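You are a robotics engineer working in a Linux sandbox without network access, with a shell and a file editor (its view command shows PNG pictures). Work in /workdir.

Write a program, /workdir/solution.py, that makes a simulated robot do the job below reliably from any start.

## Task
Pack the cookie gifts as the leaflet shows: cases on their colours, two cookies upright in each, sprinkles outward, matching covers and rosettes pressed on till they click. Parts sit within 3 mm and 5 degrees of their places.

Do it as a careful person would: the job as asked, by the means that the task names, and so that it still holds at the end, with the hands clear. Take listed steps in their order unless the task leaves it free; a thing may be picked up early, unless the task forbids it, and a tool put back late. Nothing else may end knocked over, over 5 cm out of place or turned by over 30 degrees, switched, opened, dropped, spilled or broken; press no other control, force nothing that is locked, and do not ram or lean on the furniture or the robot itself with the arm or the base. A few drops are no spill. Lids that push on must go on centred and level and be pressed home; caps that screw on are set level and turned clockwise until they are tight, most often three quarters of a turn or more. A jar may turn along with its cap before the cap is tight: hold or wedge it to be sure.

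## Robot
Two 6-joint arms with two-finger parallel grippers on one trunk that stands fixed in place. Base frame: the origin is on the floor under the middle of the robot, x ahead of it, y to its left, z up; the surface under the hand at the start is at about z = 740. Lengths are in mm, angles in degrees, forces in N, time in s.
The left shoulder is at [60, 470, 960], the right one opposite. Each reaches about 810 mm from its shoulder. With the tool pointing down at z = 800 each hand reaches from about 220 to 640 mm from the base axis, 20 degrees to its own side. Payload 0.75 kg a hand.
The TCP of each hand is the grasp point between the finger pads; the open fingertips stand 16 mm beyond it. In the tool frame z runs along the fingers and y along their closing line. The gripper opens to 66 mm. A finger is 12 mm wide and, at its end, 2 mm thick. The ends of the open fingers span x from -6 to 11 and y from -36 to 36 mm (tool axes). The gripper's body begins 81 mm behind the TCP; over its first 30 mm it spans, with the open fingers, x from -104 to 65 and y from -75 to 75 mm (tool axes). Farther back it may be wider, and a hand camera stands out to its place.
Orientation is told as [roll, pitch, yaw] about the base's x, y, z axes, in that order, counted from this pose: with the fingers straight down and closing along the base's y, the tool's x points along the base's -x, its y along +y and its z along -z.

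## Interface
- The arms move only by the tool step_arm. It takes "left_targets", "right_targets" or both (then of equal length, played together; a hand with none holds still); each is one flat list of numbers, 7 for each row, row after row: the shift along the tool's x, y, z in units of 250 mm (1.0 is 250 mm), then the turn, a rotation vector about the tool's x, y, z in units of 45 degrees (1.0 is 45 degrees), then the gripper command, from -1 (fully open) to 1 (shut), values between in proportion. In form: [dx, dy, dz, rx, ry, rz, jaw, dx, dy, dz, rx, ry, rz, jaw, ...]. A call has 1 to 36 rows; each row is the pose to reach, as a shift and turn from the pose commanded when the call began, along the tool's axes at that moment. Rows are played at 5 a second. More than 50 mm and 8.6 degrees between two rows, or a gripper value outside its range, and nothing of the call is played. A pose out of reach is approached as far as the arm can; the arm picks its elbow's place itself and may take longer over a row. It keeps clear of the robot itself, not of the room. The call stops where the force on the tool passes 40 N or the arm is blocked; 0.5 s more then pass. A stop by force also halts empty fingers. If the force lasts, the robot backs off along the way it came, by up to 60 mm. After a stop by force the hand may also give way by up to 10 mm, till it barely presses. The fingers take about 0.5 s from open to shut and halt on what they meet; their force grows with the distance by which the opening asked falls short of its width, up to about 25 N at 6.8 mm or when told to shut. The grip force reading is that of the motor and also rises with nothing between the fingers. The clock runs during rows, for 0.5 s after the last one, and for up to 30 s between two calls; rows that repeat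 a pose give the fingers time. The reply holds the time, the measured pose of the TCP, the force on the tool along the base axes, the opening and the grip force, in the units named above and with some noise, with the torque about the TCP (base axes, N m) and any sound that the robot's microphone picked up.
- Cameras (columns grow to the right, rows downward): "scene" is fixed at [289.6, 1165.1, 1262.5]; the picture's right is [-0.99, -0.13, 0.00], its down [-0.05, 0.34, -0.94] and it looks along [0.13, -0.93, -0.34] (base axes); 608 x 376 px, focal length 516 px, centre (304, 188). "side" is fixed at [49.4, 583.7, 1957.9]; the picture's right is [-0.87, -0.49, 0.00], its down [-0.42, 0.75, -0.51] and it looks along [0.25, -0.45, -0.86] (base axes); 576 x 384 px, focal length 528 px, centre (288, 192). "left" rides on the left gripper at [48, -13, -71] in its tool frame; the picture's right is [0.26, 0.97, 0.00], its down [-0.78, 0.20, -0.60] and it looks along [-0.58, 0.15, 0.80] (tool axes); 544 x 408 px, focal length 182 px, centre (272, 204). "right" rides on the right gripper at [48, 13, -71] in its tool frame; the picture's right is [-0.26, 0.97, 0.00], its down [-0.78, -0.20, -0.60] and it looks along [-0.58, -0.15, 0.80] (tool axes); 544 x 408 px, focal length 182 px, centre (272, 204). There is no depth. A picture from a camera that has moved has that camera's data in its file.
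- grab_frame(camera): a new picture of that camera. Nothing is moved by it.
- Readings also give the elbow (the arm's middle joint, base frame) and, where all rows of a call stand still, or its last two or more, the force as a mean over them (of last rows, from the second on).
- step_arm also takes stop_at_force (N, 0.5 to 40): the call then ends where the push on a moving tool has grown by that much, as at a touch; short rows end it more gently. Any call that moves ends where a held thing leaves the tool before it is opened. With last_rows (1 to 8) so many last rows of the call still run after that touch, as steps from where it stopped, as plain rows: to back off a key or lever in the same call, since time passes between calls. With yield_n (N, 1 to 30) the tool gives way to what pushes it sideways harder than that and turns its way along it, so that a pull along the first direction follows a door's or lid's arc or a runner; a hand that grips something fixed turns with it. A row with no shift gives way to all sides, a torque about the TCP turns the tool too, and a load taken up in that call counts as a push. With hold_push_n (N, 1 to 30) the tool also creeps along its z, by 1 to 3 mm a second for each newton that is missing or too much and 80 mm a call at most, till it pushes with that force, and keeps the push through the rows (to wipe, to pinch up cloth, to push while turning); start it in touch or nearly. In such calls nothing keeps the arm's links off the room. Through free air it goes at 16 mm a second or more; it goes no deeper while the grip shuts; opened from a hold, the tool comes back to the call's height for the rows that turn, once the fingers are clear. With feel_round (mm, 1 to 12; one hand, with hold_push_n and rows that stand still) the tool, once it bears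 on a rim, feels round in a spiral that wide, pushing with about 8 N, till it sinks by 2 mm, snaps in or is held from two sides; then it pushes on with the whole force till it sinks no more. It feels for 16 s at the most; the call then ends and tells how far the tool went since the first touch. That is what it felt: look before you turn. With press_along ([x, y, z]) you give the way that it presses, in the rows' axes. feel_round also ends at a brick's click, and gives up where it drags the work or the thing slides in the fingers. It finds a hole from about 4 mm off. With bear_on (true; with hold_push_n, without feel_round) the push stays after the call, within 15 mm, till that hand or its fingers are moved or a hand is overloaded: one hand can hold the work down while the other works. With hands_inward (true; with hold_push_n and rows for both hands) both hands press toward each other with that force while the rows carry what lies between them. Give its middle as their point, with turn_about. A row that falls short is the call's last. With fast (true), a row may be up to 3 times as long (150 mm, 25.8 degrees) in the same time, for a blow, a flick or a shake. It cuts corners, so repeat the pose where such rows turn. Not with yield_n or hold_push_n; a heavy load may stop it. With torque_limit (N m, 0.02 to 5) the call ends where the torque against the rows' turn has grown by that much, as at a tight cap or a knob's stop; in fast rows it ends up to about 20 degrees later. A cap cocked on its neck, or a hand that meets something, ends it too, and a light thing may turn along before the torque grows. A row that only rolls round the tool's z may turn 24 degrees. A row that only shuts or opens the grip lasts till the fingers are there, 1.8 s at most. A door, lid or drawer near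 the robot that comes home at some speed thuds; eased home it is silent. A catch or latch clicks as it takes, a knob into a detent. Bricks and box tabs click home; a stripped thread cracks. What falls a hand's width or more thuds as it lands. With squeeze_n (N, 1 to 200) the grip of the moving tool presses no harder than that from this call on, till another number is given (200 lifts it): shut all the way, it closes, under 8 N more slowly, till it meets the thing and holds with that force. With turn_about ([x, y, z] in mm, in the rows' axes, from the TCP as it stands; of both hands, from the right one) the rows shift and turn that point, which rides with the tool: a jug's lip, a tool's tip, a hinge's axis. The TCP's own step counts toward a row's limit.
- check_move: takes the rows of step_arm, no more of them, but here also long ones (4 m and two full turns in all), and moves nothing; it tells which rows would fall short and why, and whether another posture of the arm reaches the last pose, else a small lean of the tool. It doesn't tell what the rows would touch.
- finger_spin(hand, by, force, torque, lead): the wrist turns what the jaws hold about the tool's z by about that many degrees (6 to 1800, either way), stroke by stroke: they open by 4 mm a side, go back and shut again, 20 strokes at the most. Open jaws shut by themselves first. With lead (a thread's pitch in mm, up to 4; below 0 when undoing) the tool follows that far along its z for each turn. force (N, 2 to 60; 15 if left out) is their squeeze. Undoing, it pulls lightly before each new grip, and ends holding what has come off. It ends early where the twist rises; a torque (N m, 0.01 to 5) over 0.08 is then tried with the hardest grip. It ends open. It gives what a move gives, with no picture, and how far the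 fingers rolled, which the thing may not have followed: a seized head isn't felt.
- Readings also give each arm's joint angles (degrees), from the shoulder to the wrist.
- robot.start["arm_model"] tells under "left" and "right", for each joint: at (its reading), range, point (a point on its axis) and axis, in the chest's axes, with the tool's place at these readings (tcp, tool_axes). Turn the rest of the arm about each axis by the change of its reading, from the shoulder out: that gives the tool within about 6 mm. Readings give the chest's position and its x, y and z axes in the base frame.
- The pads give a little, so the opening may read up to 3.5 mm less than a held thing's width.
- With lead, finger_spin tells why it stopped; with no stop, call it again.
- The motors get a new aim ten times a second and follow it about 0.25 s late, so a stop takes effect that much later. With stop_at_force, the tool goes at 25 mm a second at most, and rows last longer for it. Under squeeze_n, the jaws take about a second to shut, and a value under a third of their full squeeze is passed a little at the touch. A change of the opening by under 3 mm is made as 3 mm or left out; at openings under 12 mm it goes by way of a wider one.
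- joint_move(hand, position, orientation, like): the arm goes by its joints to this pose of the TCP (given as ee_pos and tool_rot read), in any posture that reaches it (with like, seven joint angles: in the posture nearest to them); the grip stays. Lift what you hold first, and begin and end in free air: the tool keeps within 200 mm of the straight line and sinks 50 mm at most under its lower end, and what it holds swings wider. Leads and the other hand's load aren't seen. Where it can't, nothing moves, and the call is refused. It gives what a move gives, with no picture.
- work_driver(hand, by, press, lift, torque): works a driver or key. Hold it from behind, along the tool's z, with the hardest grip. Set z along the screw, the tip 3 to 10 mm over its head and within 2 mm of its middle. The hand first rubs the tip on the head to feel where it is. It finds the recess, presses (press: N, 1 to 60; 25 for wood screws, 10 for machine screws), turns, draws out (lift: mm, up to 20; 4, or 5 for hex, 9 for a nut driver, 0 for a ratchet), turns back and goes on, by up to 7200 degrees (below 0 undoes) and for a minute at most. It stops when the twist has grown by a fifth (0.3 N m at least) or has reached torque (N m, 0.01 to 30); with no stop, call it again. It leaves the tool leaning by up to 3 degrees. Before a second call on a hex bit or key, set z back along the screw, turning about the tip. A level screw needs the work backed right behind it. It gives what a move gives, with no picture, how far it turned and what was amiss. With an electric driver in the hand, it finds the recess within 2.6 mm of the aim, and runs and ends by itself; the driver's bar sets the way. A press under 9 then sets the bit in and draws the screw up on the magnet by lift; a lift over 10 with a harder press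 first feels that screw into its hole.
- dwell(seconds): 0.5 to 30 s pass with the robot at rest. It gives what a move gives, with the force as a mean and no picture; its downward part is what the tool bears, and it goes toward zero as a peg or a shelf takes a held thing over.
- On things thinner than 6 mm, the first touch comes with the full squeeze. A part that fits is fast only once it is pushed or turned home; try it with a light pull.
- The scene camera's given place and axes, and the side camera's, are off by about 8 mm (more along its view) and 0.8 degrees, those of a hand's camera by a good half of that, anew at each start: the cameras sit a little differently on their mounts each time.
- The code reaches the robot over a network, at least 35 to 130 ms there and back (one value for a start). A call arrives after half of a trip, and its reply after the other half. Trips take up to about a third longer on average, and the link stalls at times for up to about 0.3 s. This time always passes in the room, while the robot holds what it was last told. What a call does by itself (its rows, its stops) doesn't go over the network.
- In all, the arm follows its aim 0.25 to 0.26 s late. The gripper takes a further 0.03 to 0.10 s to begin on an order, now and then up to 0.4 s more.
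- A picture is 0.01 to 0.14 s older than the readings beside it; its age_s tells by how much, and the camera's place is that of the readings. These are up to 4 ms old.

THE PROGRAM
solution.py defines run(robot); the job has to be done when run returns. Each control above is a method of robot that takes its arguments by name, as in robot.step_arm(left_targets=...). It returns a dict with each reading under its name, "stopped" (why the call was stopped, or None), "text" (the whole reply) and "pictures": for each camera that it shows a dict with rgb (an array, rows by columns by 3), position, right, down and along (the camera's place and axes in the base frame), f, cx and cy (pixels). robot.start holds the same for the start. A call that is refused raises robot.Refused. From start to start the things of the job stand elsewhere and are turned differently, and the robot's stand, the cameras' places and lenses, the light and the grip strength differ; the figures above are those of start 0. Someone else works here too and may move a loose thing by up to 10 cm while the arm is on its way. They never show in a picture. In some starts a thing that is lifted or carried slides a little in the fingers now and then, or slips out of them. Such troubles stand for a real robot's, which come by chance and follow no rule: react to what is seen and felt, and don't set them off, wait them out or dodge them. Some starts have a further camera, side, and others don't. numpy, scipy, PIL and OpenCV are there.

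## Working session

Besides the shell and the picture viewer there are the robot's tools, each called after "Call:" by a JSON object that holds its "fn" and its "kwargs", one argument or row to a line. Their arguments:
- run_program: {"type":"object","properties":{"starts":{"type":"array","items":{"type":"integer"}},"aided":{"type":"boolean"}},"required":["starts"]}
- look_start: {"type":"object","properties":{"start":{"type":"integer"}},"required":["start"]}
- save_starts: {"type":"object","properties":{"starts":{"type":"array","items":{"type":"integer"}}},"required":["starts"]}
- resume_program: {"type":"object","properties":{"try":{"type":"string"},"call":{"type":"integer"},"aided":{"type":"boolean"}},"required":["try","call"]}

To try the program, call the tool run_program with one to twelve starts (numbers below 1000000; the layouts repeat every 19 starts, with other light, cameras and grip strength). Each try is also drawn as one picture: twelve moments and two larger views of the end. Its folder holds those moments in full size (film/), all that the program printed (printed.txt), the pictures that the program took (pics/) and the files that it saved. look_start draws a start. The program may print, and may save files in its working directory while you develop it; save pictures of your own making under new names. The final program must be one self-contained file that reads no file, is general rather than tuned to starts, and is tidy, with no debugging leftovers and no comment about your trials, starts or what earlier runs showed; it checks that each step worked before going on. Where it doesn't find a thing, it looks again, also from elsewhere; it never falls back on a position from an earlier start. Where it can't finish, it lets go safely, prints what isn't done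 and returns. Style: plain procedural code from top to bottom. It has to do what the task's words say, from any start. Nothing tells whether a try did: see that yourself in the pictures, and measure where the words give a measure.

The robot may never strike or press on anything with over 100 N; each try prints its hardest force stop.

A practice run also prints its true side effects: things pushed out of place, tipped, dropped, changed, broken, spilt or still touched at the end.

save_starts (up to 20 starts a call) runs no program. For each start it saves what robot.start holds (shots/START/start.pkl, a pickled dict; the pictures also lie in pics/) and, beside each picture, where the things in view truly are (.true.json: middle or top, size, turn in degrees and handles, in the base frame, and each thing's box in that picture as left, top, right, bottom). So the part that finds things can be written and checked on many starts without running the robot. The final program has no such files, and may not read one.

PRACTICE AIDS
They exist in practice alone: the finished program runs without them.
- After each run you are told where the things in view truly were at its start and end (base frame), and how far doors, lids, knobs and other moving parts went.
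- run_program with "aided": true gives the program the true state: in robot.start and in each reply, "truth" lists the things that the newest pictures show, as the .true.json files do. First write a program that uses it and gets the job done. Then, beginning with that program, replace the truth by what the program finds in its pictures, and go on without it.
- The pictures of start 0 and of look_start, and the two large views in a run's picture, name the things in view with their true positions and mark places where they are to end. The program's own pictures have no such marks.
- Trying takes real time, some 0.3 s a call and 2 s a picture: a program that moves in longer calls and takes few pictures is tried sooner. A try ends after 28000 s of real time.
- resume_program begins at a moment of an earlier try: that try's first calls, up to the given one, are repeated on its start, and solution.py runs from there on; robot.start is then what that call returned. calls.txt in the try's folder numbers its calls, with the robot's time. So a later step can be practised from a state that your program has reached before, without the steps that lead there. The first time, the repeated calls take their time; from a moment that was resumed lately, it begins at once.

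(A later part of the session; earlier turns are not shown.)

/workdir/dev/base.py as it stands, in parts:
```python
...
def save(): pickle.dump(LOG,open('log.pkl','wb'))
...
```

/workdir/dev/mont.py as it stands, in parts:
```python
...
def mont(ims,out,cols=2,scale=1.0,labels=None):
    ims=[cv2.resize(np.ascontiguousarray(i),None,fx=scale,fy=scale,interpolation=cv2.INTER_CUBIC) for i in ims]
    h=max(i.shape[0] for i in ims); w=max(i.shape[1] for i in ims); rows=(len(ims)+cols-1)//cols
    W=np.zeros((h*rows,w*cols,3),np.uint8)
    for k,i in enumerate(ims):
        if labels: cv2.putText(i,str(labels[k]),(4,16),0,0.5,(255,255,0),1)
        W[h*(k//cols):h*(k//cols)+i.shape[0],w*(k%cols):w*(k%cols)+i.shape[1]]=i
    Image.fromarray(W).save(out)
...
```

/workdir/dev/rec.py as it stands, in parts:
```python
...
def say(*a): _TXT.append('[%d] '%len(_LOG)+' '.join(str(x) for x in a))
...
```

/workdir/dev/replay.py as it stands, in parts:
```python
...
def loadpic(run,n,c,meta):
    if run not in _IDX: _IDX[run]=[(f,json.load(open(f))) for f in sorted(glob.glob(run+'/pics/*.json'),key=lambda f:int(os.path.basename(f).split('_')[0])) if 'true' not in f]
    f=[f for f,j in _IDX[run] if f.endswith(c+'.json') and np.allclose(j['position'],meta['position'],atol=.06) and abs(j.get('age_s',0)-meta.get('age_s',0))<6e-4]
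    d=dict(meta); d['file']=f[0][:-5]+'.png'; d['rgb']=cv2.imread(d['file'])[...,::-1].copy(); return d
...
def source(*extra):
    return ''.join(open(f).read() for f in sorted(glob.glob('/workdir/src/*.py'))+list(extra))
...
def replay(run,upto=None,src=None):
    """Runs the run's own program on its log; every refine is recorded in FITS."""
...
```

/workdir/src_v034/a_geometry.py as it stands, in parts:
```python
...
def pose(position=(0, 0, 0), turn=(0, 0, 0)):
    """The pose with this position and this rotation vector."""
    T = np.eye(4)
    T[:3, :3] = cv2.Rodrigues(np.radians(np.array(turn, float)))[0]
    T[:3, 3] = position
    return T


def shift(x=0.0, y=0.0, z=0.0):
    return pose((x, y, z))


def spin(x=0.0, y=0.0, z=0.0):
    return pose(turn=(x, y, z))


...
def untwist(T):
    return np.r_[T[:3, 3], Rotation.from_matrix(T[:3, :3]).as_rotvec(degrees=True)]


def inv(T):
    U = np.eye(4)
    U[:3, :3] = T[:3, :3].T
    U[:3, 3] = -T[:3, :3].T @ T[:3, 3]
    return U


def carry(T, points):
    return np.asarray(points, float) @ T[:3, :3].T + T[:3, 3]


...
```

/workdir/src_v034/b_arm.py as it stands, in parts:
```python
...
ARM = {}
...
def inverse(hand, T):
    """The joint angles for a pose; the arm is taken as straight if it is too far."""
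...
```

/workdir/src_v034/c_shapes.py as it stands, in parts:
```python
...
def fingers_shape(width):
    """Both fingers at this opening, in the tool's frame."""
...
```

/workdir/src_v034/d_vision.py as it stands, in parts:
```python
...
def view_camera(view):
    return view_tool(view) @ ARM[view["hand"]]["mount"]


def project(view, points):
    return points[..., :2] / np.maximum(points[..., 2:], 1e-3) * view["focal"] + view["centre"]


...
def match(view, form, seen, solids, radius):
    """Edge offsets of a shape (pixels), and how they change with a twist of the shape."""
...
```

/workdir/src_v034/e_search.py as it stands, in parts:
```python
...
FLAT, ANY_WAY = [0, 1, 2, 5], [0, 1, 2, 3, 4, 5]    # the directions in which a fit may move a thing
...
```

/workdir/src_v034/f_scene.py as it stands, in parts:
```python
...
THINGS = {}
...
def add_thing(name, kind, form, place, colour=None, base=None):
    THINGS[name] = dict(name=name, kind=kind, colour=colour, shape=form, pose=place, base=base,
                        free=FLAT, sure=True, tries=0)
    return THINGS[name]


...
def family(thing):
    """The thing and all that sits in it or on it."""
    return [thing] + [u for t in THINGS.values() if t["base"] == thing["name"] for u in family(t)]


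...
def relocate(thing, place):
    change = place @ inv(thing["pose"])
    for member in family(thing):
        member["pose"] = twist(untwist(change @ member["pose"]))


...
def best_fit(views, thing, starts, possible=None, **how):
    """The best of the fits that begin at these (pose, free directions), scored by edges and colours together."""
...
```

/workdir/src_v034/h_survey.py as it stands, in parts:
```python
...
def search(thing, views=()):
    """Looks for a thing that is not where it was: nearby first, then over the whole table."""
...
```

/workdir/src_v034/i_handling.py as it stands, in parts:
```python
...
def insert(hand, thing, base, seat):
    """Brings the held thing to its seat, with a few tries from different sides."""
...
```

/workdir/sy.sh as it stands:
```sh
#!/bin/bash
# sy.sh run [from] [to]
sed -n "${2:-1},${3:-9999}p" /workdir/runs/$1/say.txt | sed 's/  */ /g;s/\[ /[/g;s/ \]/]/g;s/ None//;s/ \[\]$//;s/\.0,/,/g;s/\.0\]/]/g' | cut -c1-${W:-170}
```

View /workdir/tmp/a.png

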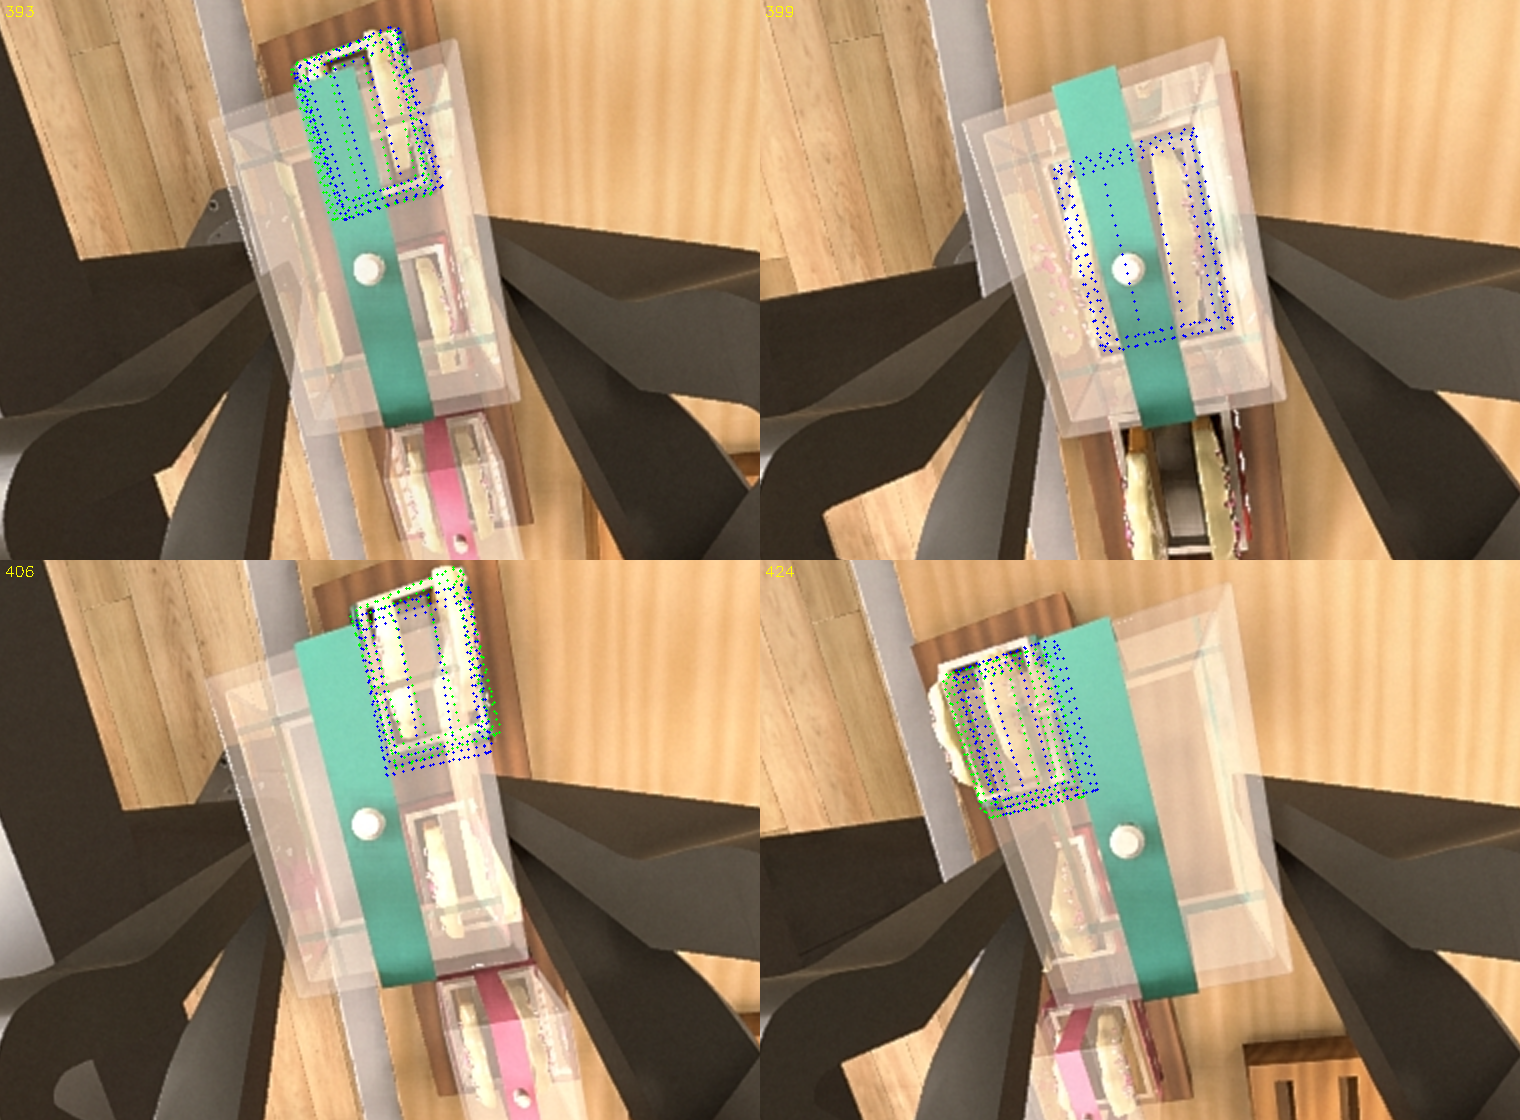

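```bash
cd /workdir && W=150 ./sy.sh 035_start61 236 335 | grep -v 'rosette\|^\[5[6-9]'; W=150 ./sy.sh 035_start61 377 400
```

```text
[403] closed 8.0 5.3
[405] held [1.3 -0. 0. 0. -0.1 -0.] share 0.67 col 0.50 n 12 w 8.0
[406] lookouts 13 [340, 305, 279]
[409] held [-0.9 -0. -0. 0. -0.1 -0.] share 0.33 col 0.50 n 12 w 8.0
[409] fit red case [0.4 0.4 -0.1 0. -0. 1.] share 0.75 col 0.56 n 324 
[413] held [-0.3 -0. -0. 0. -0.1 -0.] share 0.42 col 0.50 n 12 w 8.0
[413] fit red case [-0.1 0.3 -0.1 0. 0. -0.] share 0.40 col 0.40 n 221 BAD
[413] OFF [0.3 0.3 27.7 -0.1 0. -0.1] [0.3 0.3 27.7 -0.1 0. -0.1]
[413] spare -0.5
[415] held [-0.7 -0. -0. 0. -0.2 -0.] share 0.58 col 0.50 n 12 w 8.0
[415] fit red case [-0.3 0.2 -0. 0. 0. -0.] share 0.52 col 0.31 n 181 BAD
[415] OFF [2. 1.7 7.5 0.5 -0.6 -0.1] [2. 1.7 7.5 0.5 -0.6 -0.1]
[418] PLACED cookie 6 [1.1 -0.9 0.5 -0.2 0.6 0.3] share 0.79 col 0.39 n 218
[418] fit red case [-0.6 -0.6 -0.5 -0. 0. 0.5] share 0.61 col 0.38 n 579 BAD
[418] fit stand [0.4 0.5 -1.1 0. 0. 0.3] share 0.65 col 0.55 n 997 
[418] ===== 9 cover pink
[418] DELIVER pink cover right lean 0 cost 0
[422] fit pink cover [-0.1 -1.3 -0.9 0. 0. -0.1] share 0.84 col 0.99 n 104 
[424] fit pink cover [0.4 -0.2 -0.2 0. 0. -0.] share 0.82 col 0.99 n 104 
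[427] closed 48.0 15.1
[429] held [0.4 0.2 -0.7 -0. -0.4 -0.1] share 0.91 col 0.96 n 104 w 47.8
[430] lookouts 20 [351, 299, 286]
[432] held [0.3 0.1 -0.2 -0. -0.3 -0.] share 0.85 col 0.98 n 104 w 47.8
[432] fit pink case [-1.2 0.2 -1.2 0. 0. 1.1] share 0.58 col 0.70 n 367 
[436] held [0.1 0.1 -0.1 -0. -0.2 -0.] share 0.84 col 0.99 n 104 w 50.0
[436] fit pink case [-0. 0. -0. 0. -0. -0.] share 0.76 col 0.88 n 25 
[436] OFF [0.1 -0.1 12.9 0.1 -0.3 -0.] [0.1 -0.1 12.9 0.1 -0.3 -0.]
[438] press 4 [0.7 0.8 2.8] snap
[442] PLACED pink cover [0.9 -0.1 2.9 0.6 -0.9 -0.6] share 0.87 col 0.98 n 104
[442] fit pink case [0.6 -0.7 1.9 0. -0. -0.8] share 0.82 col 0.98 n 119 
[442] ===== 10 cover teal
[442] DELIVER teal cover right lean 24 cost 26
[445] fit teal cover [-0.9 1.9 0.3 0. 0. 0.2] share 1.00 col 0.99 n 62 
[447] fit teal cover [-0.1 0.3 -0.2 0. 0. 0.] share 0.94 col 0.99 n 62 
[452] closed 47.8 13.9
[454] held [-0.5 0.3 0.5 -0.1 0.1 0.] share 0.95 col 0.99 n 62 w 47.8
[455] lookouts 14 [194, 139, 81]
[457] held [0. 0.3 0. -0.1 0.1 0.] share 1.00 col 0.98 n 62 w 47.8
[457] fit teal case [-1. 0.2 1.4 -0. 0. -1.] share 0.62 col 0.66 n 262 
[466] held [-0.1 0.3 -0.1 -0.1 0.1 -0.] share 0.98 col 0.98 n 62 w 50.0
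[466] fit teal case [0. 0. 0. 0. 0. 0.] share 0.00 col 0.00 n 0 BAD
[466] OFF [-0.1 0.2 13.3 0.2 0.6 -0.1] [-0.1 0.2 13.3 0.2 0.6 -0.1]
[468] press 4 [-0.6 -0.5 1.8] 
[469] press 8 [-0.5 -0.4 1.6] 
[470] press 12 [-0.3 0. 0.7] snap
[474] PLACED teal cover [-0.1 -0.2 1. 0.2 0.3 -0.2] share 1.00 col 0.99 n 62
[474] fit teal case [0.1 -0.3 1.1 0. 0. -0.2] share 1.00 col 0.99 n 62 
[474] ===== 11 cover red
[474] FETCH red cover right cost 72 lean 20 [525.48 -294.56] -60
[478] fit red cover [0.8 1.1 -0.1 -0.1 -0.9 -0.3] share 0.83 col 0.99 n 136 
[480] fit red cover [0. -0. 0.1 -0.1 0.3 0.2] share 0.82 col 0.99 n 136 
[493] TROUBLE the fingers missed the red cover snap
[504] fallen flat 1.87 any 0.00 tilt 7 [668. -300. 746.]
[504] fit red cover [-0.6 -0.2 0.2 0.3 0.1 0.8] share 0.87 col 0.99 n 366 
[504] FETCH red cover right cost 74 lean 26 [525.48 -294.56] -59
[507] fit red cover [-0.4 0.5 0.1 -0.4 -0.2 0.] share 0.88 col 0.99 n 136 
[509] fit red cover [0. -0.1 0.1 -0.1 0. 0.] share 0.83 col 0.99 n 136 
[515] closed 55.6 14.4
[517] held [-0.4 0. 1.5 -0. 0.3 0.] share 0.14 col 0.60 n 104 w 55.6
[519] held [-0.3 -0. 1.1 -0. 0.4 0.] share 0.12 col 0.60 n 104 w 55.6
[524] fit red cover [-0.4 -11.4 0.9 -0. -0. 0.1] share 0.88 col 0.99 n 104 
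[524] DELIVER red cover right lean 0 cost 1
[528] fit red cover [0.7 -0.2 0.4 -0. 0. -0.1] share 0.84 col 0.99 n 104 
[530] fit red cover [-0. -0. -0.6 0. -0. -0.] share 0.88 col 0.98 n 104 
[534] closed 47.8 14.3
[536] held [0.6 -0.2 0.1 0. 0. 0.1] share 0.92 col 0.97 n 104 w 47.8
[537] lookouts 13 [170, 98, 58]
[539] held [0.1 -0.2 0.1 0. -0. 0.1] share 0.86 col 0.99 n 104 w 47.8
[539] fit red case [-0.6 -0.7 -1.1 0. -0. 0.] share 0.60 col 0.43 n 184 BAD
[539] fit stand [0.5 -0.7 -0.8 0. 0. -0.] share 0.54 col 0.53 n 282 
[548] held [0. -0.2 -0.1 0. -0. 0.1] share 0.79 col 0.99 n 104 w 50.0
[548] fit red case [-0.1 -0. 0. 0. -0. 0.] share 0.73 col 0.50 n 26 
[548] OFF [0.4 -0.4 11.4 -0. 0. 0.1] [0.5 -0.3 11.4 -0. 0. 0.1]
[550] press 4 [-0.7 -0.6 0.8] 
[551] press 8 [-0.3 -0.6 -0.2] snap
[555] PLACED red cover [-0.3 -0.2 -0.1 -0.2 1.4 0.3] share 0.67 col 0.99 n 99
[555] fit red case [-0. 0. -0.6 0. -0. 0.1] share 0.64 col 0.99 n 110 
[654] fit red case [-0. 0.8 -1.3 -0. 0. -0.2] share 0.72 col 0.91 n 154 
[654] ===== 15
[654] ROUTE 21
[654] SLIDE left teal cover lean 0 21 21
[657] fit teal case [0.6 0.3 -1.4 0. 0. 0.2] share 0.72 col 0.90 n 162 
[659] fit teal case [0.6 0. 0. 0. 0. -0.1] share 0.72 col 0.90 n 170 
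[662] closed 50.2 14.8
[664] slid [-11.2 9.2 3.6 0.6 0.7 -4.1]
[668] fit stand [0.9 1.9 1.3 -0. -0. -0.4] share 0.59 col 0.88 n 286 
```

```bash
cd /workdir && Y0=60 python tmp/fv.py 035_start61 418,432,457,539 xx
```

```text
(no output)
```

View /workdir/tmp/a.png

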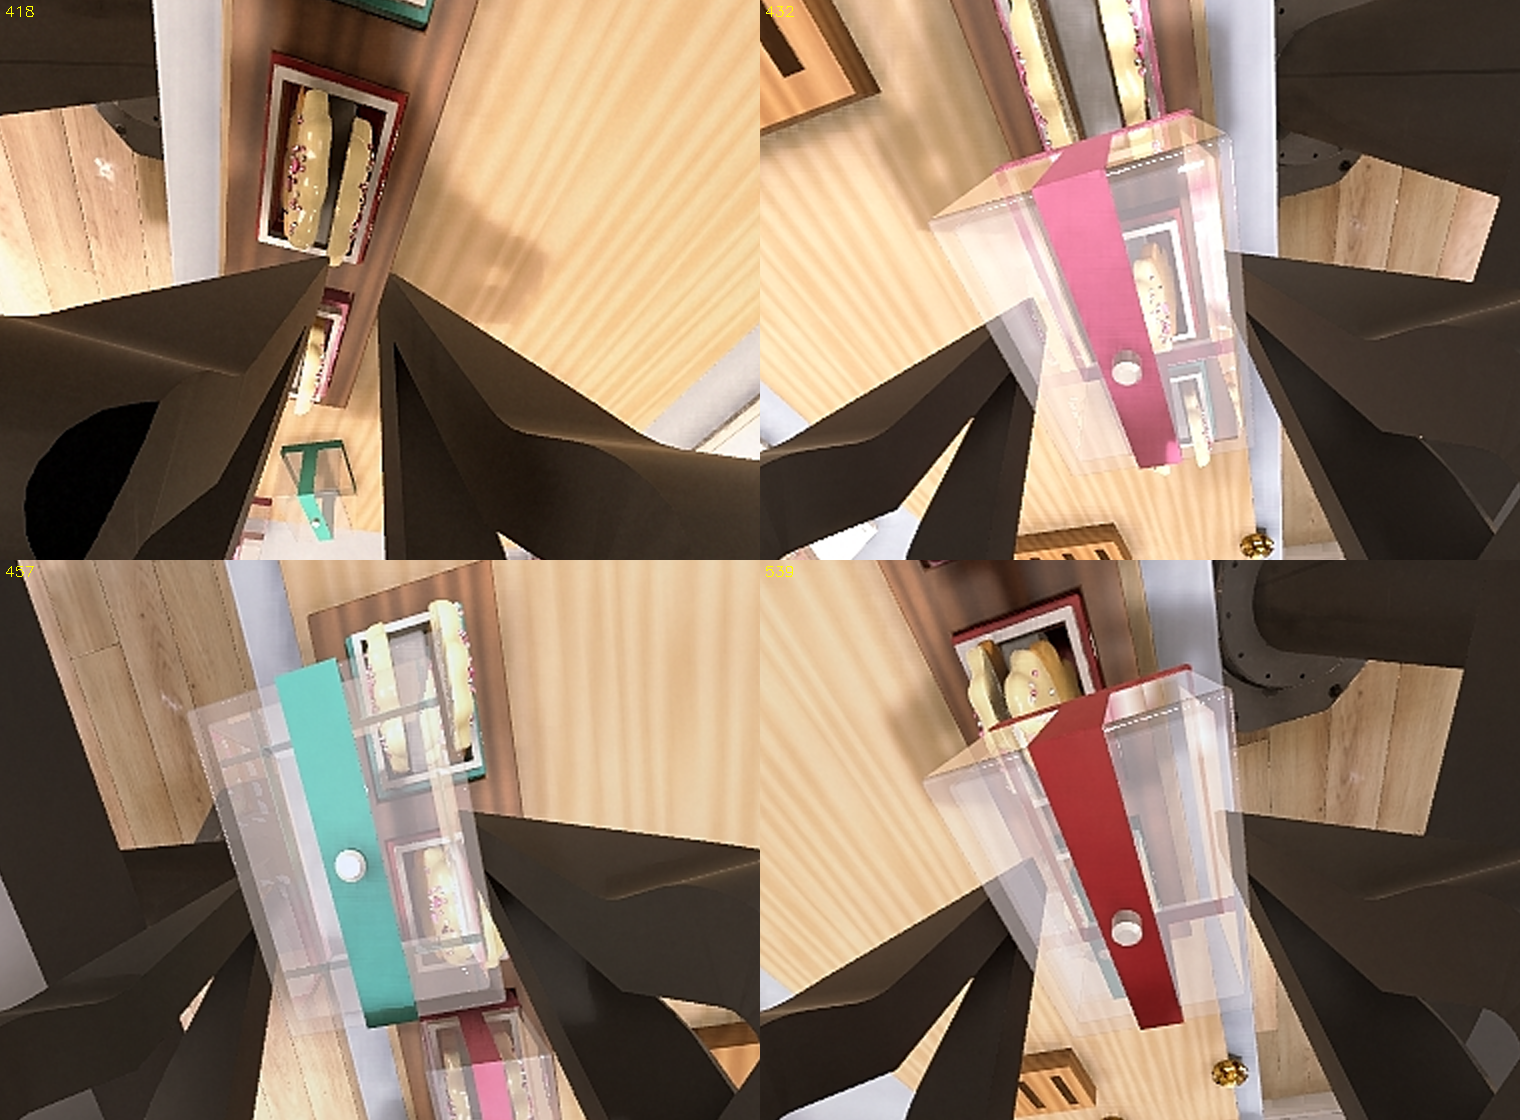

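```bash
cd /workdir && Y0=60 python tmp/fv.py 035_start61 317,391,409,413,415,418 xx && python - <<'EOF'
from PIL import Image
im=Image.open('/workdir/tmp/a.png'); im.resize((im.width*3//4,im.height*3//4)).save('/workdir/tmp/a.png')
EOF
W=150 ./sy.sh 035_start61 226 249
```

```text
[388] fit teal case [0.1 0.2 -0. 0. -0. -0.] share 0.71 col 0.26 n 185 BAD
[388] OFF [0.6 0.5 -0.8 0.3 -0.3 -0.] [0.6 0.5 -0.8 0.3 -0.3 -0.]
[391] PLACED cookie 4 [0.1 0.4 0.6 0.8 1.5 -0.] share 0.65 col 0.37 n 271
[391] fit teal case [-0.3 0. 0.1 -0. 0. 0.4] share 0.75 col 0.43 n 541 
[391] ===== 8 cookie red
[394] fit rack 2 [-1. -0.3 -0. 0. 0. 0.4] share 0.70 col 0.75 n 296 
[394] sprinkles 1 0.51
[394] DELIVER cookie 6 left lean 0 cost 4
[398] fit rack 2 [2.1 -1.5 2.8 0. 0. 1.5] share 0.58 col 0.88 n 423 
[400] fit rack 2 [-1.1 -0.3 0.4 0. 0. -1.1] share 0.56 col 0.88 n 369 
[403] closed 8.0 5.3
[405] held [1.3 -0. 0. 0. -0.1 -0.] share 0.67 col 0.50 n 12 w 8.0
[406] lookouts 13 [340, 305, 279]
[409] held [-0.9 -0. -0. 0. -0.1 -0.] share 0.33 col 0.50 n 12 w 8.0
[409] fit red case [0.4 0.4 -0.1 0. -0. 1.] share 0.75 col 0.56 n 324 
[413] held [-0.3 -0. -0. 0. -0.1 -0.] share 0.42 col 0.50 n 12 w 8.0
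[413] fit red case [-0.1 0.3 -0.1 0. 0. -0.] share 0.40 col 0.40 n 221 BAD
[413] OFF [0.3 0.3 27.7 -0.1 0. -0.1] [0.3 0.3 27.7 -0.1 0. -0.1]
[413] spare -0.5
[415] held [-0.7 -0. -0. 0. -0.2 -0.] share 0.58 col 0.50 n 12 w 8.0
[415] fit red case [-0.3 0.2 -0. 0. 0. -0.] share 0.52 col 0.31 n 181 BAD
[415] OFF [2. 1.7 7.5 0.5 -0.6 -0.1] [2. 1.7 7.5 0.5 -0.6 -0.1]
[418] PLACED cookie 6 [1.1 -0.9 0.5 -0.2 0.6 0.3] share 0.79 col 0.39 n 218
[418] fit red case [-0.6 -0.6 -0.5 -0. 0. 0.5] share 0.61 col 0.38 n 579 BAD
```

View /workdir/tmp/a.png

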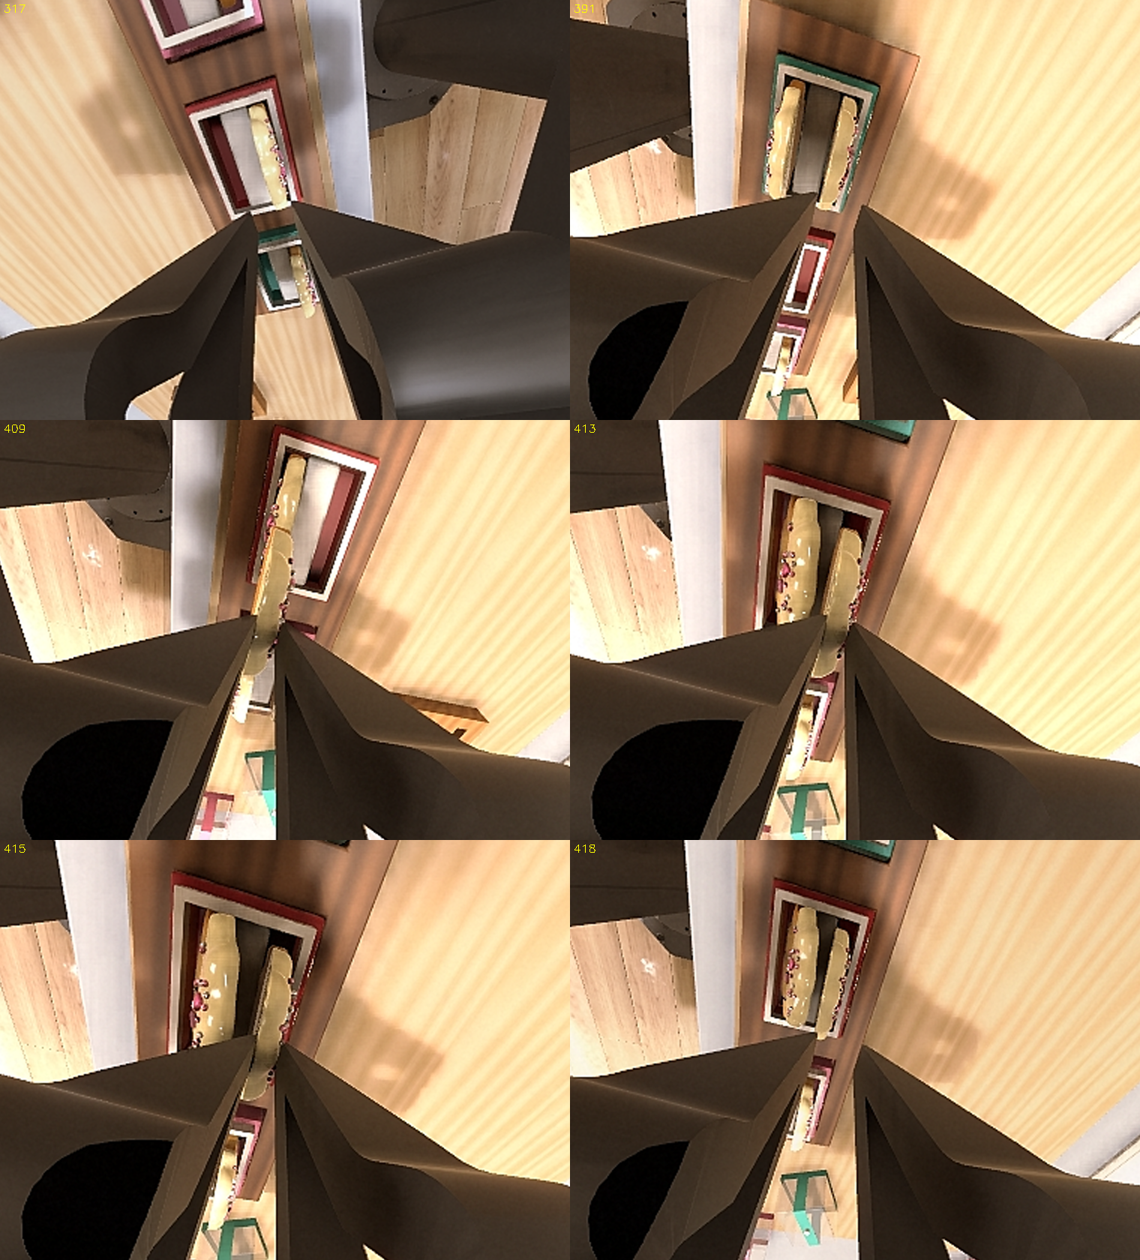

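```bash
cd /workdir && echo 60; W=120 ./sy.sh 035_start60 236 366 | grep -v 'fit .* cover\|closed\|held \[-*0[. ]' ; echo 63;  W=120 ./sy.sh 035_start63 280 333 | grep -v 'fit .* cover\|closed\|held \[-*0[. ]'; echo 64;  W=120 ./sy.sh 035_start64 234 300 | grep -v 'fit .* cover\|closed\|held \[-*0[. ]'
```

```text
60
[378] lookouts 13 [183, 170, 108]
[380] fit pink case [-7.7 1.4 -0.3 0. 0. -0.6] share 0.82 col 0.94 n 71 
[387] fit pink case [0. 0. 0. 0. 0. 0.] share 0.00 col 0.00 n 0 BAD
[387] OFF [-0.4 -0.1 14.2 0.1 0.1 0.1] [-0.4 -0.1 14.2 0.1 0.1 0.1]
[389] press 4 [1.4 -0.1 1.1] 
[390] press 8 [1.4 -0.1 1.] 
[391] press 12 [1.5 0. 0.8] 
[392] press 16 [1.8 0.3 0.4] 
[393] press 20 [1.8 0.4 0.2] 
[394] press 24 [1.7 0.4 -0.6] 
[395] press 28 [1.4 0.3 -2.4] 
[396] press 32 [1.1 -0.3 -5.1] 
[397] held [3. -0.1 5.8 0. -7.4 -0.1] share 0.81 col 0.98 n 62 w 50.4
[397] fit pink case [0. 0. 0. 0. 0. 0.] share 0.00 col 0.00 n 0 BAD
[397] OFF [2.9 -1. 0.8 0.4 -7.6 -0.2] [2.9 -1. 0.8 0.4 -7.6 -0.2]
[397] NOT HOME
[400] fit pink case [0. 0. 0. 0. 0. 0.] share 0.00 col 0.00 n 0 BAD
[400] fit stand [-7.2 1.8 -3.4 -0. -0. -0.1] share 0.65 col 0.64 n 641 
[408] fit pink case [0. 0. 0. 0. 0. 0.] share 0.00 col 0.00 n 0 BAD
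[408] OFF [-0.2 0.4 12.9 0.1 -0. 0.4] [-0.2 0.4 12.9 0.1 -0. 0.4]
[410] press 4 [-0.2 1.1 3.2] 
[411] press 8 [0. 1.3 3.] 
[412] press 12 [0.1 1.1 1.8] snap
[416] PLACED pink cover [0.4 0.1 2.5 0.3 0.7 0.6] share 0.84 col 0.99 n 62
[416] fit pink case [0.8 -0.2 2.6 0. 0. 0.5] share 0.81 col 0.99 n 62 
[416] ===== 10 cover teal
[416] DELIVER teal cover right lean 0 cost 1
[428] lookouts 20 [347, 292, 288]
[430] fit teal case [-5.2 1.1 2. 0. 0. 0.3] share 0.59 col 0.67 n 343 
[436] fit teal case [-0. 0. -0. -0. -0. 0.] share 0.46 col 0.83 n 26 
[436] OFF [0.1 0. 12.2 -0.1 -0.1 -0.2] [0.1 0. 12.2 -0.1 -0.1 -0.2]
[438] press 4 [1.2 0.9 1.4] 
[439] press 8 [1.1 -0.2 -1.4] 
[440] press 12 [0.9 -0.5 -1.6] 
[441] press 16 [0.9 -0.6 -1.9] 
[442] press 20 [1. -0.9 -3.2] 
[443] press 24 [0.5 -1. -5.1] 
[444] press 28 [0.1 -1.7 -7.5] 
[445] press 32 [-0.1 -2.1 -7.8] 
[446] held [3. 0. 6.7 -0. -7.8 0.1] share 0.95 col 0.98 n 62 w 50.0
[446] fit teal case [0. 0. 0. 0. 0. 0.] share 0.00 col 0.00 n 0 BAD
[446] OFF [0.6 0.3 -1.1 0.2 -7.3 -0.5] [0.6 0.3 -1.1 0.2 -7.3 -0.5]
[446] NOT HOME
[449] fit teal case [-2.1 0.1 -3.7 0. 0. -1.7] share 0.54 col 0.67 n 315 
[453] fit teal case [0. 0. 0. 0. 0. 0.] share 0.00 col 0.00 n 0 BAD
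[453] OFF [0.2 0.4 12.6 0.5 -0.2 -0.] [0.2 0.4 12.6 0.5 -0.2 -0.]
[455] press 4 [0.7 1.6 2.] 
[456] press 8 [0.7 1.5 2.] 
[457] press 12 [0.7 1.3 1.] 
[458] press 16 [0.7 1.2 -0.4] 
[459] press 20 [0.2 0.7 -2.4] 
[460] press 24 [-0.1 0. -4.8] 
[461] press 28 [-0.6 -0.5 -7.1] 
[462] press 32 [-0.6 -1.2 -7.3] 
[463] held [-1.2 0.1 7.1 -0. -1.4 0.] share 0.63 col 0.99 n 62 w 50.0
[463] fit teal case [0. 0. 0. 0. 0. 0.] share 0.00 col 0.00 n 0 BAD
[463] OFF [-2.6 0.6 -0.2 0.7 -1.1 -0.1] [-2.6 0.6 -0.2 0.7 -1.1 -0.1]
[467] PLACED teal cover [0.1 -0.1 1.4 -0.2 -0.9 -0.] share 0.74 col 0.90 n 62
[467] fit teal case [-5. -0.1 0. 0. -0. -0.1] share 0.87 col 0.98 n 62 
[473] press 4 [1.1 1.5 3.7] 
[474] press 8 [1.2 1.6 3.6] 
[475] press 12 [1.2 1.5 3.5] 
[476] press 16 [1.2 1.5 3.4] 
[477] press 20 [1.4 1.4 3.4] 
[478] press 24 [1.4 1.4 2.8] 
[479] press 28 [1.4 1.4 2.7] 
[480] press 32 [1.4 1.4 2.6] 
[481] TROUBLE the teal cover does not click 
[493] fit stand [-11.8 0.2 -0.8 0. 0. -0.2] share 0.69 col 0.78 n 1843 
[493] fallen flat 1.60 any 1.79 tilt 6 [349. -94. 781.]
[493] FETCH teal cover right cost 22 lean 6 [345.34 -207.66] 87
[512] DELIVER teal cover right lean 0 cost 0
[523] lookouts 20 [357, 301, 288]
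[525] fit teal case [-5.5 0.1 3.3 0. 0. 0.8] share 0.50 col 0.71 n 343 
[532] fit teal case [0.1 -0. 0. 0. 0. 0.] share 0.54 col 0.50 n 26 BAD
[532] OFF [-0.6 0.7 11.8 0.6 0.1 -0.1] [-0.6 0.7 11.8 0.6 0.1 -0.1]
[538] fit teal case [-0. -0. -0. 0. -0. 0.] share 0.42 col 0.50 n 26 BAD
[538] OFF [-0.5 0. 12.3 0.6 0.2 -0.2] [-0.5 0. 12.3 0.6 0.2 -0.2]
[540] press 4 [1.2 0.4 0.9] 
[541] press 8 [1.2 0.1 -0.5] 
[542] press 12 [1.1 -0. -0.7] 
[543] press 16 [0.8 -0.5 -1.1] 
[544] press 20 [0.8 -0.8 -2.4] 
[545] press 24 [0.5 -1. -4.1] 
[546] press 28 [-0.1 -1.3 -5.3] 
[547] press 32 [0. -2. -5.7] 
[548] held [3. 0.3 5.7 -0.1 -8.3 0.1] share 0.92 col 0.98 n 62 w 50.4
[548] fit teal case [0. 0. 0. 0. 0. 0.] share 0.00 col 0.00 n 0 BAD
[548] OFF [0.7 0.3 -0.1 0.9 -7.5 -0.3] [0.7 0.3 -0.1 0.9 -7.5 -0.3]
[548] NOT HOME
[551] fit teal case [7.9 -1.1 1.9 0. 0. -0.8] share 0.62 col 0.55 n 299 
[556] fit teal case [0. 0. 0. 0. 0. 0.] share 0.00 col 0.00 n 0 BAD
[556] OFF [0. 0. 12.8 0.2 0.1 -0.1] [0. 0. 12.8 0.2 0.1 -0.1]
[558] press 4 [0.7 1.1 2.1] 
[559] press 8 [0.8 1. 1.5] 
[560] press 12 [0.7 0.9 1.4] 
[561] press 16 [0.8 0.5 0.8] 
[562] press 20 [0.7 0.2 0.7] 
[563] press 24 [0.8 0.2 0.1] 
[564] press 28 [0.4 -0.5 -2.1] 
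63
[456] lookouts 19 [386, 354, 343]
[458] fit red case [4.5 -0.3 -1.3 0. 0. -0.4] share 0.60 col 0.63 n 384 
[463] fit red case [0. -0. 0. -0. 0. 0.] share 0.24 col 0.12 n 17 BAD
[463] OFF [0.5 -0.3 10.9 -0.2 -0.4 0.1] [0.5 -0.3 10.9 -0.2 -0.4 0.1]
[465] press 4 [0.7 2.1 3.8] 
[466] press 8 [0.7 2.1 3.4] 
[467] press 12 [0.7 2. 3.4] 
[468] press 16 [0.4 2.4 2.9] 
[469] press 20 [0. 2.3 2.8] 
[470] press 24 [0. 2. 1.9] 
[471] press 28 [-0.4 1.6 1.3] 
[472] press 32 [-0.7 1.1 -1.2] 
[473] held [-1.6 -0.1 4.1 0. 5.6 0.2] share 0.89 col 0.84 n 104 w 50.3
[473] fit red case [-0. -0. -0. 0. 0. 0.] share 0.93 col 0.12 n 14 BAD
[473] OFF [-0.2 0.5 2.9 -0.5 4.7 0.5] [-0.2 0.5 2.9 -0.5 4.7 0.5]
[477] PLACED red cover [0.9 0.5 3.1 -0.1 4.9 1.1] share 0.93 col 0.99 n 104
[477] fit red case [6.9 0.5 2.1 0. 0. 2.2] share 0.63 col 0.99 n 120 
[483] press 4 [0.8 1.4 2.8] 
[484] press 8 [0.7 1.4 2.8] 
[485] press 12 [0.6 1.4 2.7] 
[486] press 16 [0.7 1.1 2.8] 
[487] press 20 [0.8 1.1 2.6] 
[488] press 24 [1. 1.3 2.5] 
[489] press 28 [0.7 0.9 2.5] 
[490] press 32 [0.7 0.9 2.4] 
[491] TROUBLE the red cover does not click 
[503] fit stand [12.8 0.2 -0.5 0. 0. -0.] share 0.74 col 0.95 n 1203 
[503] fallen flat 1.59 any 1.81 tilt 6 [351. 4. 781.]
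[503] FETCH red cover left cost 22 lean 6 [451.61 14.9] 89
[523] DELIVER red cover left lean 12 cost 16
[536] held [1.3 0. 1.1 -0. -1.4 0.2] share 0.76 col 0.97 n 62 w 47.7
[537] lookouts 19 [342, 270, 183]
[539] fit red case [-0.7 -0.3 -0. -0. 0. -1.8] share 0.59 col 0.80 n 353 
[545] fit red case [0. 0. 0. 0. 0. 0.] share 0.00 col 0.00 n 0 BAD
[545] OFF [0.2 -0.3 13.7 -0. -0.3 0.4] [0.2 -0.3 13.7 -0. -0.3 0.4]
[547] press 4 [0.2 0.1 1.2] 
[548] press 8 [0.2 -0. 0.2] snap
[552] PLACED red cover [0. -0.2 1.4 0.1 -0.5 1.2] share 1.00 col 0.99 n 62
[552] fit red case [-0.3 -0.3 1.5 0. 0. 1.3] share 1.00 col 0.99 n 62 
64
[379] lookouts 13 [24, 6, -7]
[381] fit pink case [-4. -6.6 0.2 -0. -0. 0.5] share 0.92 col 0.88 n 24 
[387] fit pink case [0. 0. 0. 0. 0. 0.] share 0.00 col 0.00 n 0 BAD
[387] OFF [-0.2 0.1 13.6 0.1 0.2 -0.] [-0.2 0.1 13.6 0.1 0.2 -0.]
[389] press 4 [0.7 2.4 6.2] 
[390] press 8 [1. 2.7 5.5] 
[391] press 12 [1.3 2.3 4.5] 
[392] press 16 [1.8 2.1 3.8] 
[393] press 20 [1.9 1.5 1.2] 
[394] press 24 [1.4 1.6 0.1] 
[395] press 28 [0.8 1.1 -1.7] 
[396] press 32 [0.5 0.2 -4.9] 
[397] held [1.5 -0.1 -4. 0. -1.2 0.2] share 0.40 col 0.99 n 62 w 51.8
[397] fit pink case [0. 0. 0. 0. 0. 0.] share 0.00 col 0.00 n 0 BAD
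[397] OFF [0.5 -0.2 -4.9 1.1 -0.3 -1.5] [0.5 -0.2 -4.9 1.1 -0.3 -1.5]
[401] PLACED pink cover [0.7 -0.5 -0.5 0.8 0.7 -0.1] share 0.13 col 0.89 n 62
[401] fit pink case [1.7 -5.1 3.1 -0. -0. -0.7] share 0.97 col 0.98 n 62 
[407] press 4 [0. 0.5 0.4] 
[408] press 8 [0.3 0.6 0.3] 
[409] press 12 [0.6 0.9 0.1] 
[410] press 16 [0.7 1.1 -0.1] 
[411] press 20 [0.6 0.9 -0.1] 
[412] press 24 [0.5 0.7 -0.2] 
[413] press 28 [0.4 0.9 -0.3] 
[414] press 32 [0.7 0.9 -0.6] 
[415] TROUBLE the pink cover does not click 
[427] fit stand [-2. -11.7 -5.7 0. 0. -0.2] share 0.64 col 0.78 n 2538 
[427] fallen flat 1.72 any 1.63 tilt 18 [345. 95. 782.]
[427] DELIVER pink cover left lean 0 cost 0
[440] lookouts 20 [374, 333, 294]
[442] fit pink case [-0.6 0.1 0.3 0. 0. 3.] share 0.47 col 0.52 n 378 BAD
[442] fit stand [-0. -0.4 -1.9 -0. -0. 0.1] share 0.52 col 0.52 n 623 BAD
[442] fit stand [-0. -0.4 -1.9 -0. -0. 0.1] share 0.52 col 0.52 n 623 BAD
[452] fit stand [0.1 0.4 0.5 0. -0. 0.2] share 0.64 col 0.75 n 2248 
[455] fit pink case [3.8 1.5 0.8 0. 0. 1.1] share 0.55 col 0.46 n 336 BAD
[455] fit stand [-0.3 -0.7 -1.7 0. 0. 0.4] share 0.61 col 0.55 n 596 
[460] fit pink case [-0.1 0. 0. -0. 0. -0.] share 0.65 col 0.86 n 26 
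[460] OFF [-0.3 0.3 12.5 0.1 -0.1 -0.2] [-0.2 0.3 12.5 0.1 -0.1 -0.2]
[460] TROUBLE the pink cover sits askew in the fingers 
[469] DELIVER pink cover left lean 0 cost 0
[481] lookouts 20 [345, 302, 288]
[483] fit pink case [0.1 0.8 -0.2 -0. 0. -2.2] share 0.53 col 0.47 n 369 BAD
[483] fit stand [0. -0.6 -0.7 -0. 0. -0.2] share 0.58 col 0.56 n 495 
[487] fit pink case [-0. -0. 0. 0. 0. -0.] share 0.62 col 0.50 n 26 
[487] OFF [-0.1 -0. 6.3 0.2 0.3 0.1] [-0.1 -0. 6.3 0.2 0.3 0.1]
[489] press 4 [0.8 -0.9 3.7] snap
[493] PLACED pink cover [-1.4 0.1 2.3 0.5 0.8 0.3] share 0.85 col 0.98 n 104
[493] fit pink case [-0.9 -0.2 2.9 0. -0. 0.5] share 0.84 col 0.98 n 120 
```

```bash
cd /workdir && cat > tmp/st1.py <<'EOF'
import sys,re,glob,numpy as np,collections
for pat in sys.argv[1:]:
    lev=collections.defaultdict(list); big=collections.defaultdict(list); tot=collections.Counter()
    for d in sorted(glob.glob(f'/workdir/runs/{pat}_*')):
        stage='';last=None;L=open(d+'/say.txt').read().split('\n');look=False
        for l in L:
            m=re.match(r'\[(\d+)\] ===== \d+ (\w+)',l)
            if m: stage=m[2]
            if 'lookouts' in l or 'NOT HOME' in l: look=True
            m=re.match(r'\[(\d+)\] fit (\w+ case|stand) \[(.*?)\] share (\S+)',l)
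            if m and look:
                v=np.array(m[3].split(),float); tot[stage]+=1; look=False
                if np.hypot(*v[:2])>3.5 or abs(v[5])>3 or 'BAD' in l: big[stage].append((d[-2:],int(m[1]),v[[0,1,5]].tolist(),m[4],'BAD'*('BAD' in l)))
            m=re.match(r'\[(\d+)\] press (\d+)',l)
            if m and 'snap' in l: lev[stage].append(int(m[2]))
    print(pat,{k:sorted(collections.Counter(v).items()) for k,v in lev.items()},tot)
    for k,v in big.items(): print(' ',k,len(v),v if k!='cover' else '')
EOF
python tmp/st1.py 025 035
```

```text
025 {'put_cover': [(4, 4), (8, 11), (12, 14), (16, 4)], 'put_rosette': [(8, 1), (12, 2), (16, 14), (20, 14), (24, 2)]} Counter({'put_cookie': 69, 'put_case': 36, 'put_rosette': 35, 'put_cover': 33})
  put_case 1 [('27', 153, [4.0, 1.0, 0.2], '0.94', '')]
  put_cookie 7 [('27', 213, [3.4, -1.2, -0.1], '0.97', ''), ('27', 252, [3.8, 0.9, -0.1], '0.89', ''), ('27', 310, [3.4, -1.5, -0.5], '0.67', ''), ('31', 334, [-1.9, -1.1, -0.6], '0.65', 'BAD'), ('32', 261, [-1.4, -0.7, 0.5], '0.41', 'BAD'), ('33', 339, [-0.2, 1.0, 0.5], '0.63', 'BAD'), ('37', 310, [-1.0, -0.5, -0.9], '0.66', 'BAD')]
  put_rosette 3 [('31', 469, [-3.8, -0.4, -0.0], '0.55', ''), ('33', 457, [1.7, 0.7, 0.1], '0.34', 'BAD'), ('33', 485, [0.8, 4.1, -1.0], '0.75', '')]
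  put_cover 1 [('35', 372, [-3.6, 1.2, 0.7], '0.67', '')]
035 {'cover': [(4, 4), (8, 6), (12, 8), (16, 4), (24, 1), (32, 1)], 'rosette': [(12, 1), (16, 15), (20, 8)]} Counter({'cookie': 48, 'cover': 38, 'rosette': 25, 'case': 24})
  rosette 6 [('57', 560, [-3.5, 0.2, 0.2], '0.80', ''), ('59', 487, [3.9, -0.2, 0.0], '0.74', ''), ('59', 550, [2.5, 1.2, -5.0], '0.61', ''), ('60', 658, [3.5, -0.8, 0.0], '0.65', ''), ('61', 569, [-3.6, 1.1, 0.5], '0.57', ''), ('62', 566, [0.1, -2.5, -0.1], '0.29', 'BAD')]
  cover 20 
```

```bash
cd /workdir && cat > dev/rb.py <<'EOF'
# rebuild the state at a logged single-view fit
import sys,re; sys.path.insert(0,'/workdir/dev')
exec(open('/workdir/dev/replay.py').read()); exec(source())
_SH={}
def shp(name):
    k=name.split()
    if k[0]=='stand': key=('stand',None)
    elif k[0] in('cookie','rosette','rack','board'): key=(k[0],None)
    else: key=(k[1],k[0])
    if key not in _SH: _SH[key]=globals()[key[0]+'_shape'](*([key[1]] if key[1] else []))
    return key+(_SH[key],)
def load(run):
    run='/workdir/runs/'+run; D=pickle.load(open(run+'/log.pkl','rb')); D['run']=run; D['say']=open(run+'/say.txt').read().split('\n'); return D
def rebuild(D,f):
    THINGS.clear()
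    for name,(T,base) in f['things'].items():
        kind,colour,form=shp(name); add_thing(name,kind,form,T.copy(),colour,base)
    v=f['view']; h=v['hand']; name,kw,r=D['log'][f['n']-1]; p=loadpic(D['run'],f['n'],h,r['pictures'][h])
    ARM[h]=dict(offset=inverse(h,v['tool'])-v['q'],mount=inv(v['tool'])@v['camera'])
    return dict(hand=h,q=v['q'],image=p['rgb'].astype(np.float32)*v['gain'].astype(np.float32),focal=p['f'],centre=np.array([p['cx'],p['cy']])-.5,fingers=fingers_shape(v['width']))
def calls_with(D,pat):
    return [(int(m[1]),l) for l in D['say'] for m in [re.match(r'\[(\d+)\]',l)] if m and re.search(pat,l)]
EOF
cat > tmp/l1.py <<'EOF'
exec(open('/workdir/dev/rb.py').read())
def leans(view,c):
    out=[]
    for lean in (0,13,-13):
        place=c['pose']@pose((0,0,9),(lean,0,0))@shift(z=-9)
        f=best_fit([view],c,[(place,ANY_WAY)],reach=3,spread=(2,1,1,2,2,1.5))
        out.append((f['score'],f['share'],f['colour'],untwist(inv(c['pose'])@f['pose'])[3],carry(inv(c['pose'])@f['pose'],(0,0,50))[1]))
    return np.array(out)
R=[]
for run in sorted(os.path.basename(d) for p in sys.argv[1:] for d in glob.glob('/workdir/runs/'+p+'_*')):
    D=load(run)
    for n,l in calls_with(D,'PLACED cookie'):
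        fs=[f for f in D['fits'] if f['n']==n]; f=fs[-1]
        view=rebuild(D,f); name=' '.join(l.split()[2:4]); case=THINGS[THINGS[name]['base']] if THINGS[name]['base'] else None
        if not case or case['kind']!='case': continue
        g=[g for g in fs if g['name']==case['name']]
        if g: 
            g=max(g,key=lambda g:g['score']); relocate(case,g['pose']@spin(z=180*(g['pose'][:3,0]@case['pose'][:3,0]<0)))
        for c in family(case)[1:]:
            o=leans(view,c); R.append((o[1:,0].max()-o[0,0],run,n,c['name'],c['name']==name,o))
R.sort(key=lambda r:-r[0])
print(len(R))
for r in R[:10]: print('%.2f'%r[0],*r[1:5],r[5].round(2).tolist())
print(np.percentile([r[0] for r in R],[0,25,50,75,90]))
print('top offsets of the upright fits',np.percentile([r[5][0,4] for r in R],[0,5,50,95,100]))
EOF
python tmp/l1.py 035 025
```

```text
173
0.24 025_start36 259 cookie 5 True [[0.92, 0.58, 0.33, 0.28, -0.23], [1.15, 0.4, 0.75, 13.63, -10.0], [0.83, 0.44, 0.38, -12.39, 8.85]]
0.20 035_start57 277 cookie 2 True [[0.89, 0.55, 0.34, -0.17, 0.14], [1.09, 0.44, 0.66, 13.62, -9.89], [0.84, 0.5, 0.34, -13.39, 9.65]]
0.18 025_start36 195 cookie 6 True [[1.01, 0.59, 0.42, 0.32, -0.01], [1.18, 0.45, 0.73, 13.38, -9.65], [0.76, 0.43, 0.33, -13.05, 9.21]]
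0.09 035_start61 418 cookie 2 False [[0.92, 0.55, 0.37, 0.02, -0.47], [1.01, 0.56, 0.45, 13.15, -9.76], [0.77, 0.39, 0.38, -13.77, 10.49]]
0.08 025_start25 233 cookie 2 True [[1.04, 0.55, 0.49, 0.29, -0.27], [1.12, 0.36, 0.76, 13.35, -9.46], [0.91, 0.47, 0.43, -13.84, 10.08]]
0.06 025_start36 284 cookie 6 False [[0.97, 0.52, 0.44, -1.08, 0.56], [1.03, 0.39, 0.64, 13.79, -10.43], [0.74, 0.4, 0.34, -13.55, 9.66]]
0.05 035_start57 216 cookie 3 True [[1.02, 0.56, 0.46, -0.35, 0.72], [1.06, 0.46, 0.6, 13.37, -9.76], [0.88, 0.55, 0.34, -12.77, 8.73]]
0.05 025_start35 160 cookie 3 True [[1.12, 0.67, 0.46, 0.15, 0.28], [1.17, 0.46, 0.71, 12.9, -9.32], [0.67, 0.41, 0.27, -12.96, 9.37]]
0.02 025_start28 226 cookie 6 True [[1.12, 0.6, 0.52, -0.04, -0.09], [1.04, 0.48, 0.56, 13.6, -9.8], [1.14, 0.56, 0.59, -13.66, 10.09]]
-0.01 025_start25 209 cookie 6 True [[1.28, 0.76, 0.52, -0.09, 0.17], [1.27, 0.58, 0.69, 14.09, -10.88], [1.02, 0.48, 0.55, -13.14, 9.21]]
[-1.1  -0.69 -0.54 -0.37 -0.22]
top offsets of the upright fits [-1.36 -0.69 -0.04  0.6   1.74]
```

```bash
cd /workdir && cat > tmp/l2.py <<'EOF'
exec(open('/workdir/dev/rb.py').read())
ims=[];labs=[]
for run,n in (('025_start36',259),('035_start57',277),('025_start25',233),('025_start28',226),('035_start61',418),('035_start58',354),('035_start63',368),('035_start60',350)):
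    D=load(run); f=[f for f in D['fits'] if f['n']==n][-1]; v=rebuild(D,f)
    c=project(v,carry(inv(view_camera(v))@f['pose'],(0,0,30))).astype(int); sl=np.s_[max(c[1]-62,0):c[1]+62,c[0]-46:c[0]+46]
    im=np.clip(v['image'],0,255); r,g,b=cv2.split(cv2.GaussianBlur(v['image'],(0,0),.6)+4)
    ims+=[im[sl].astype(np.uint8),np.repeat(np.clip((g-b)/g*500,0,255)[sl][...,None],3,2).astype(np.uint8),np.repeat(np.clip((g/r-.6)*600,0,255)[sl][...,None],3,2).astype(np.uint8)]; labs+=[run[-2:]+' %d'%n,'(g-b)/g','g/r']
mont(ims,'/workdir/tmp/a.png',6,2.6,labs)
EOF
python tmp/l2.py
```

```text
(no output)
```

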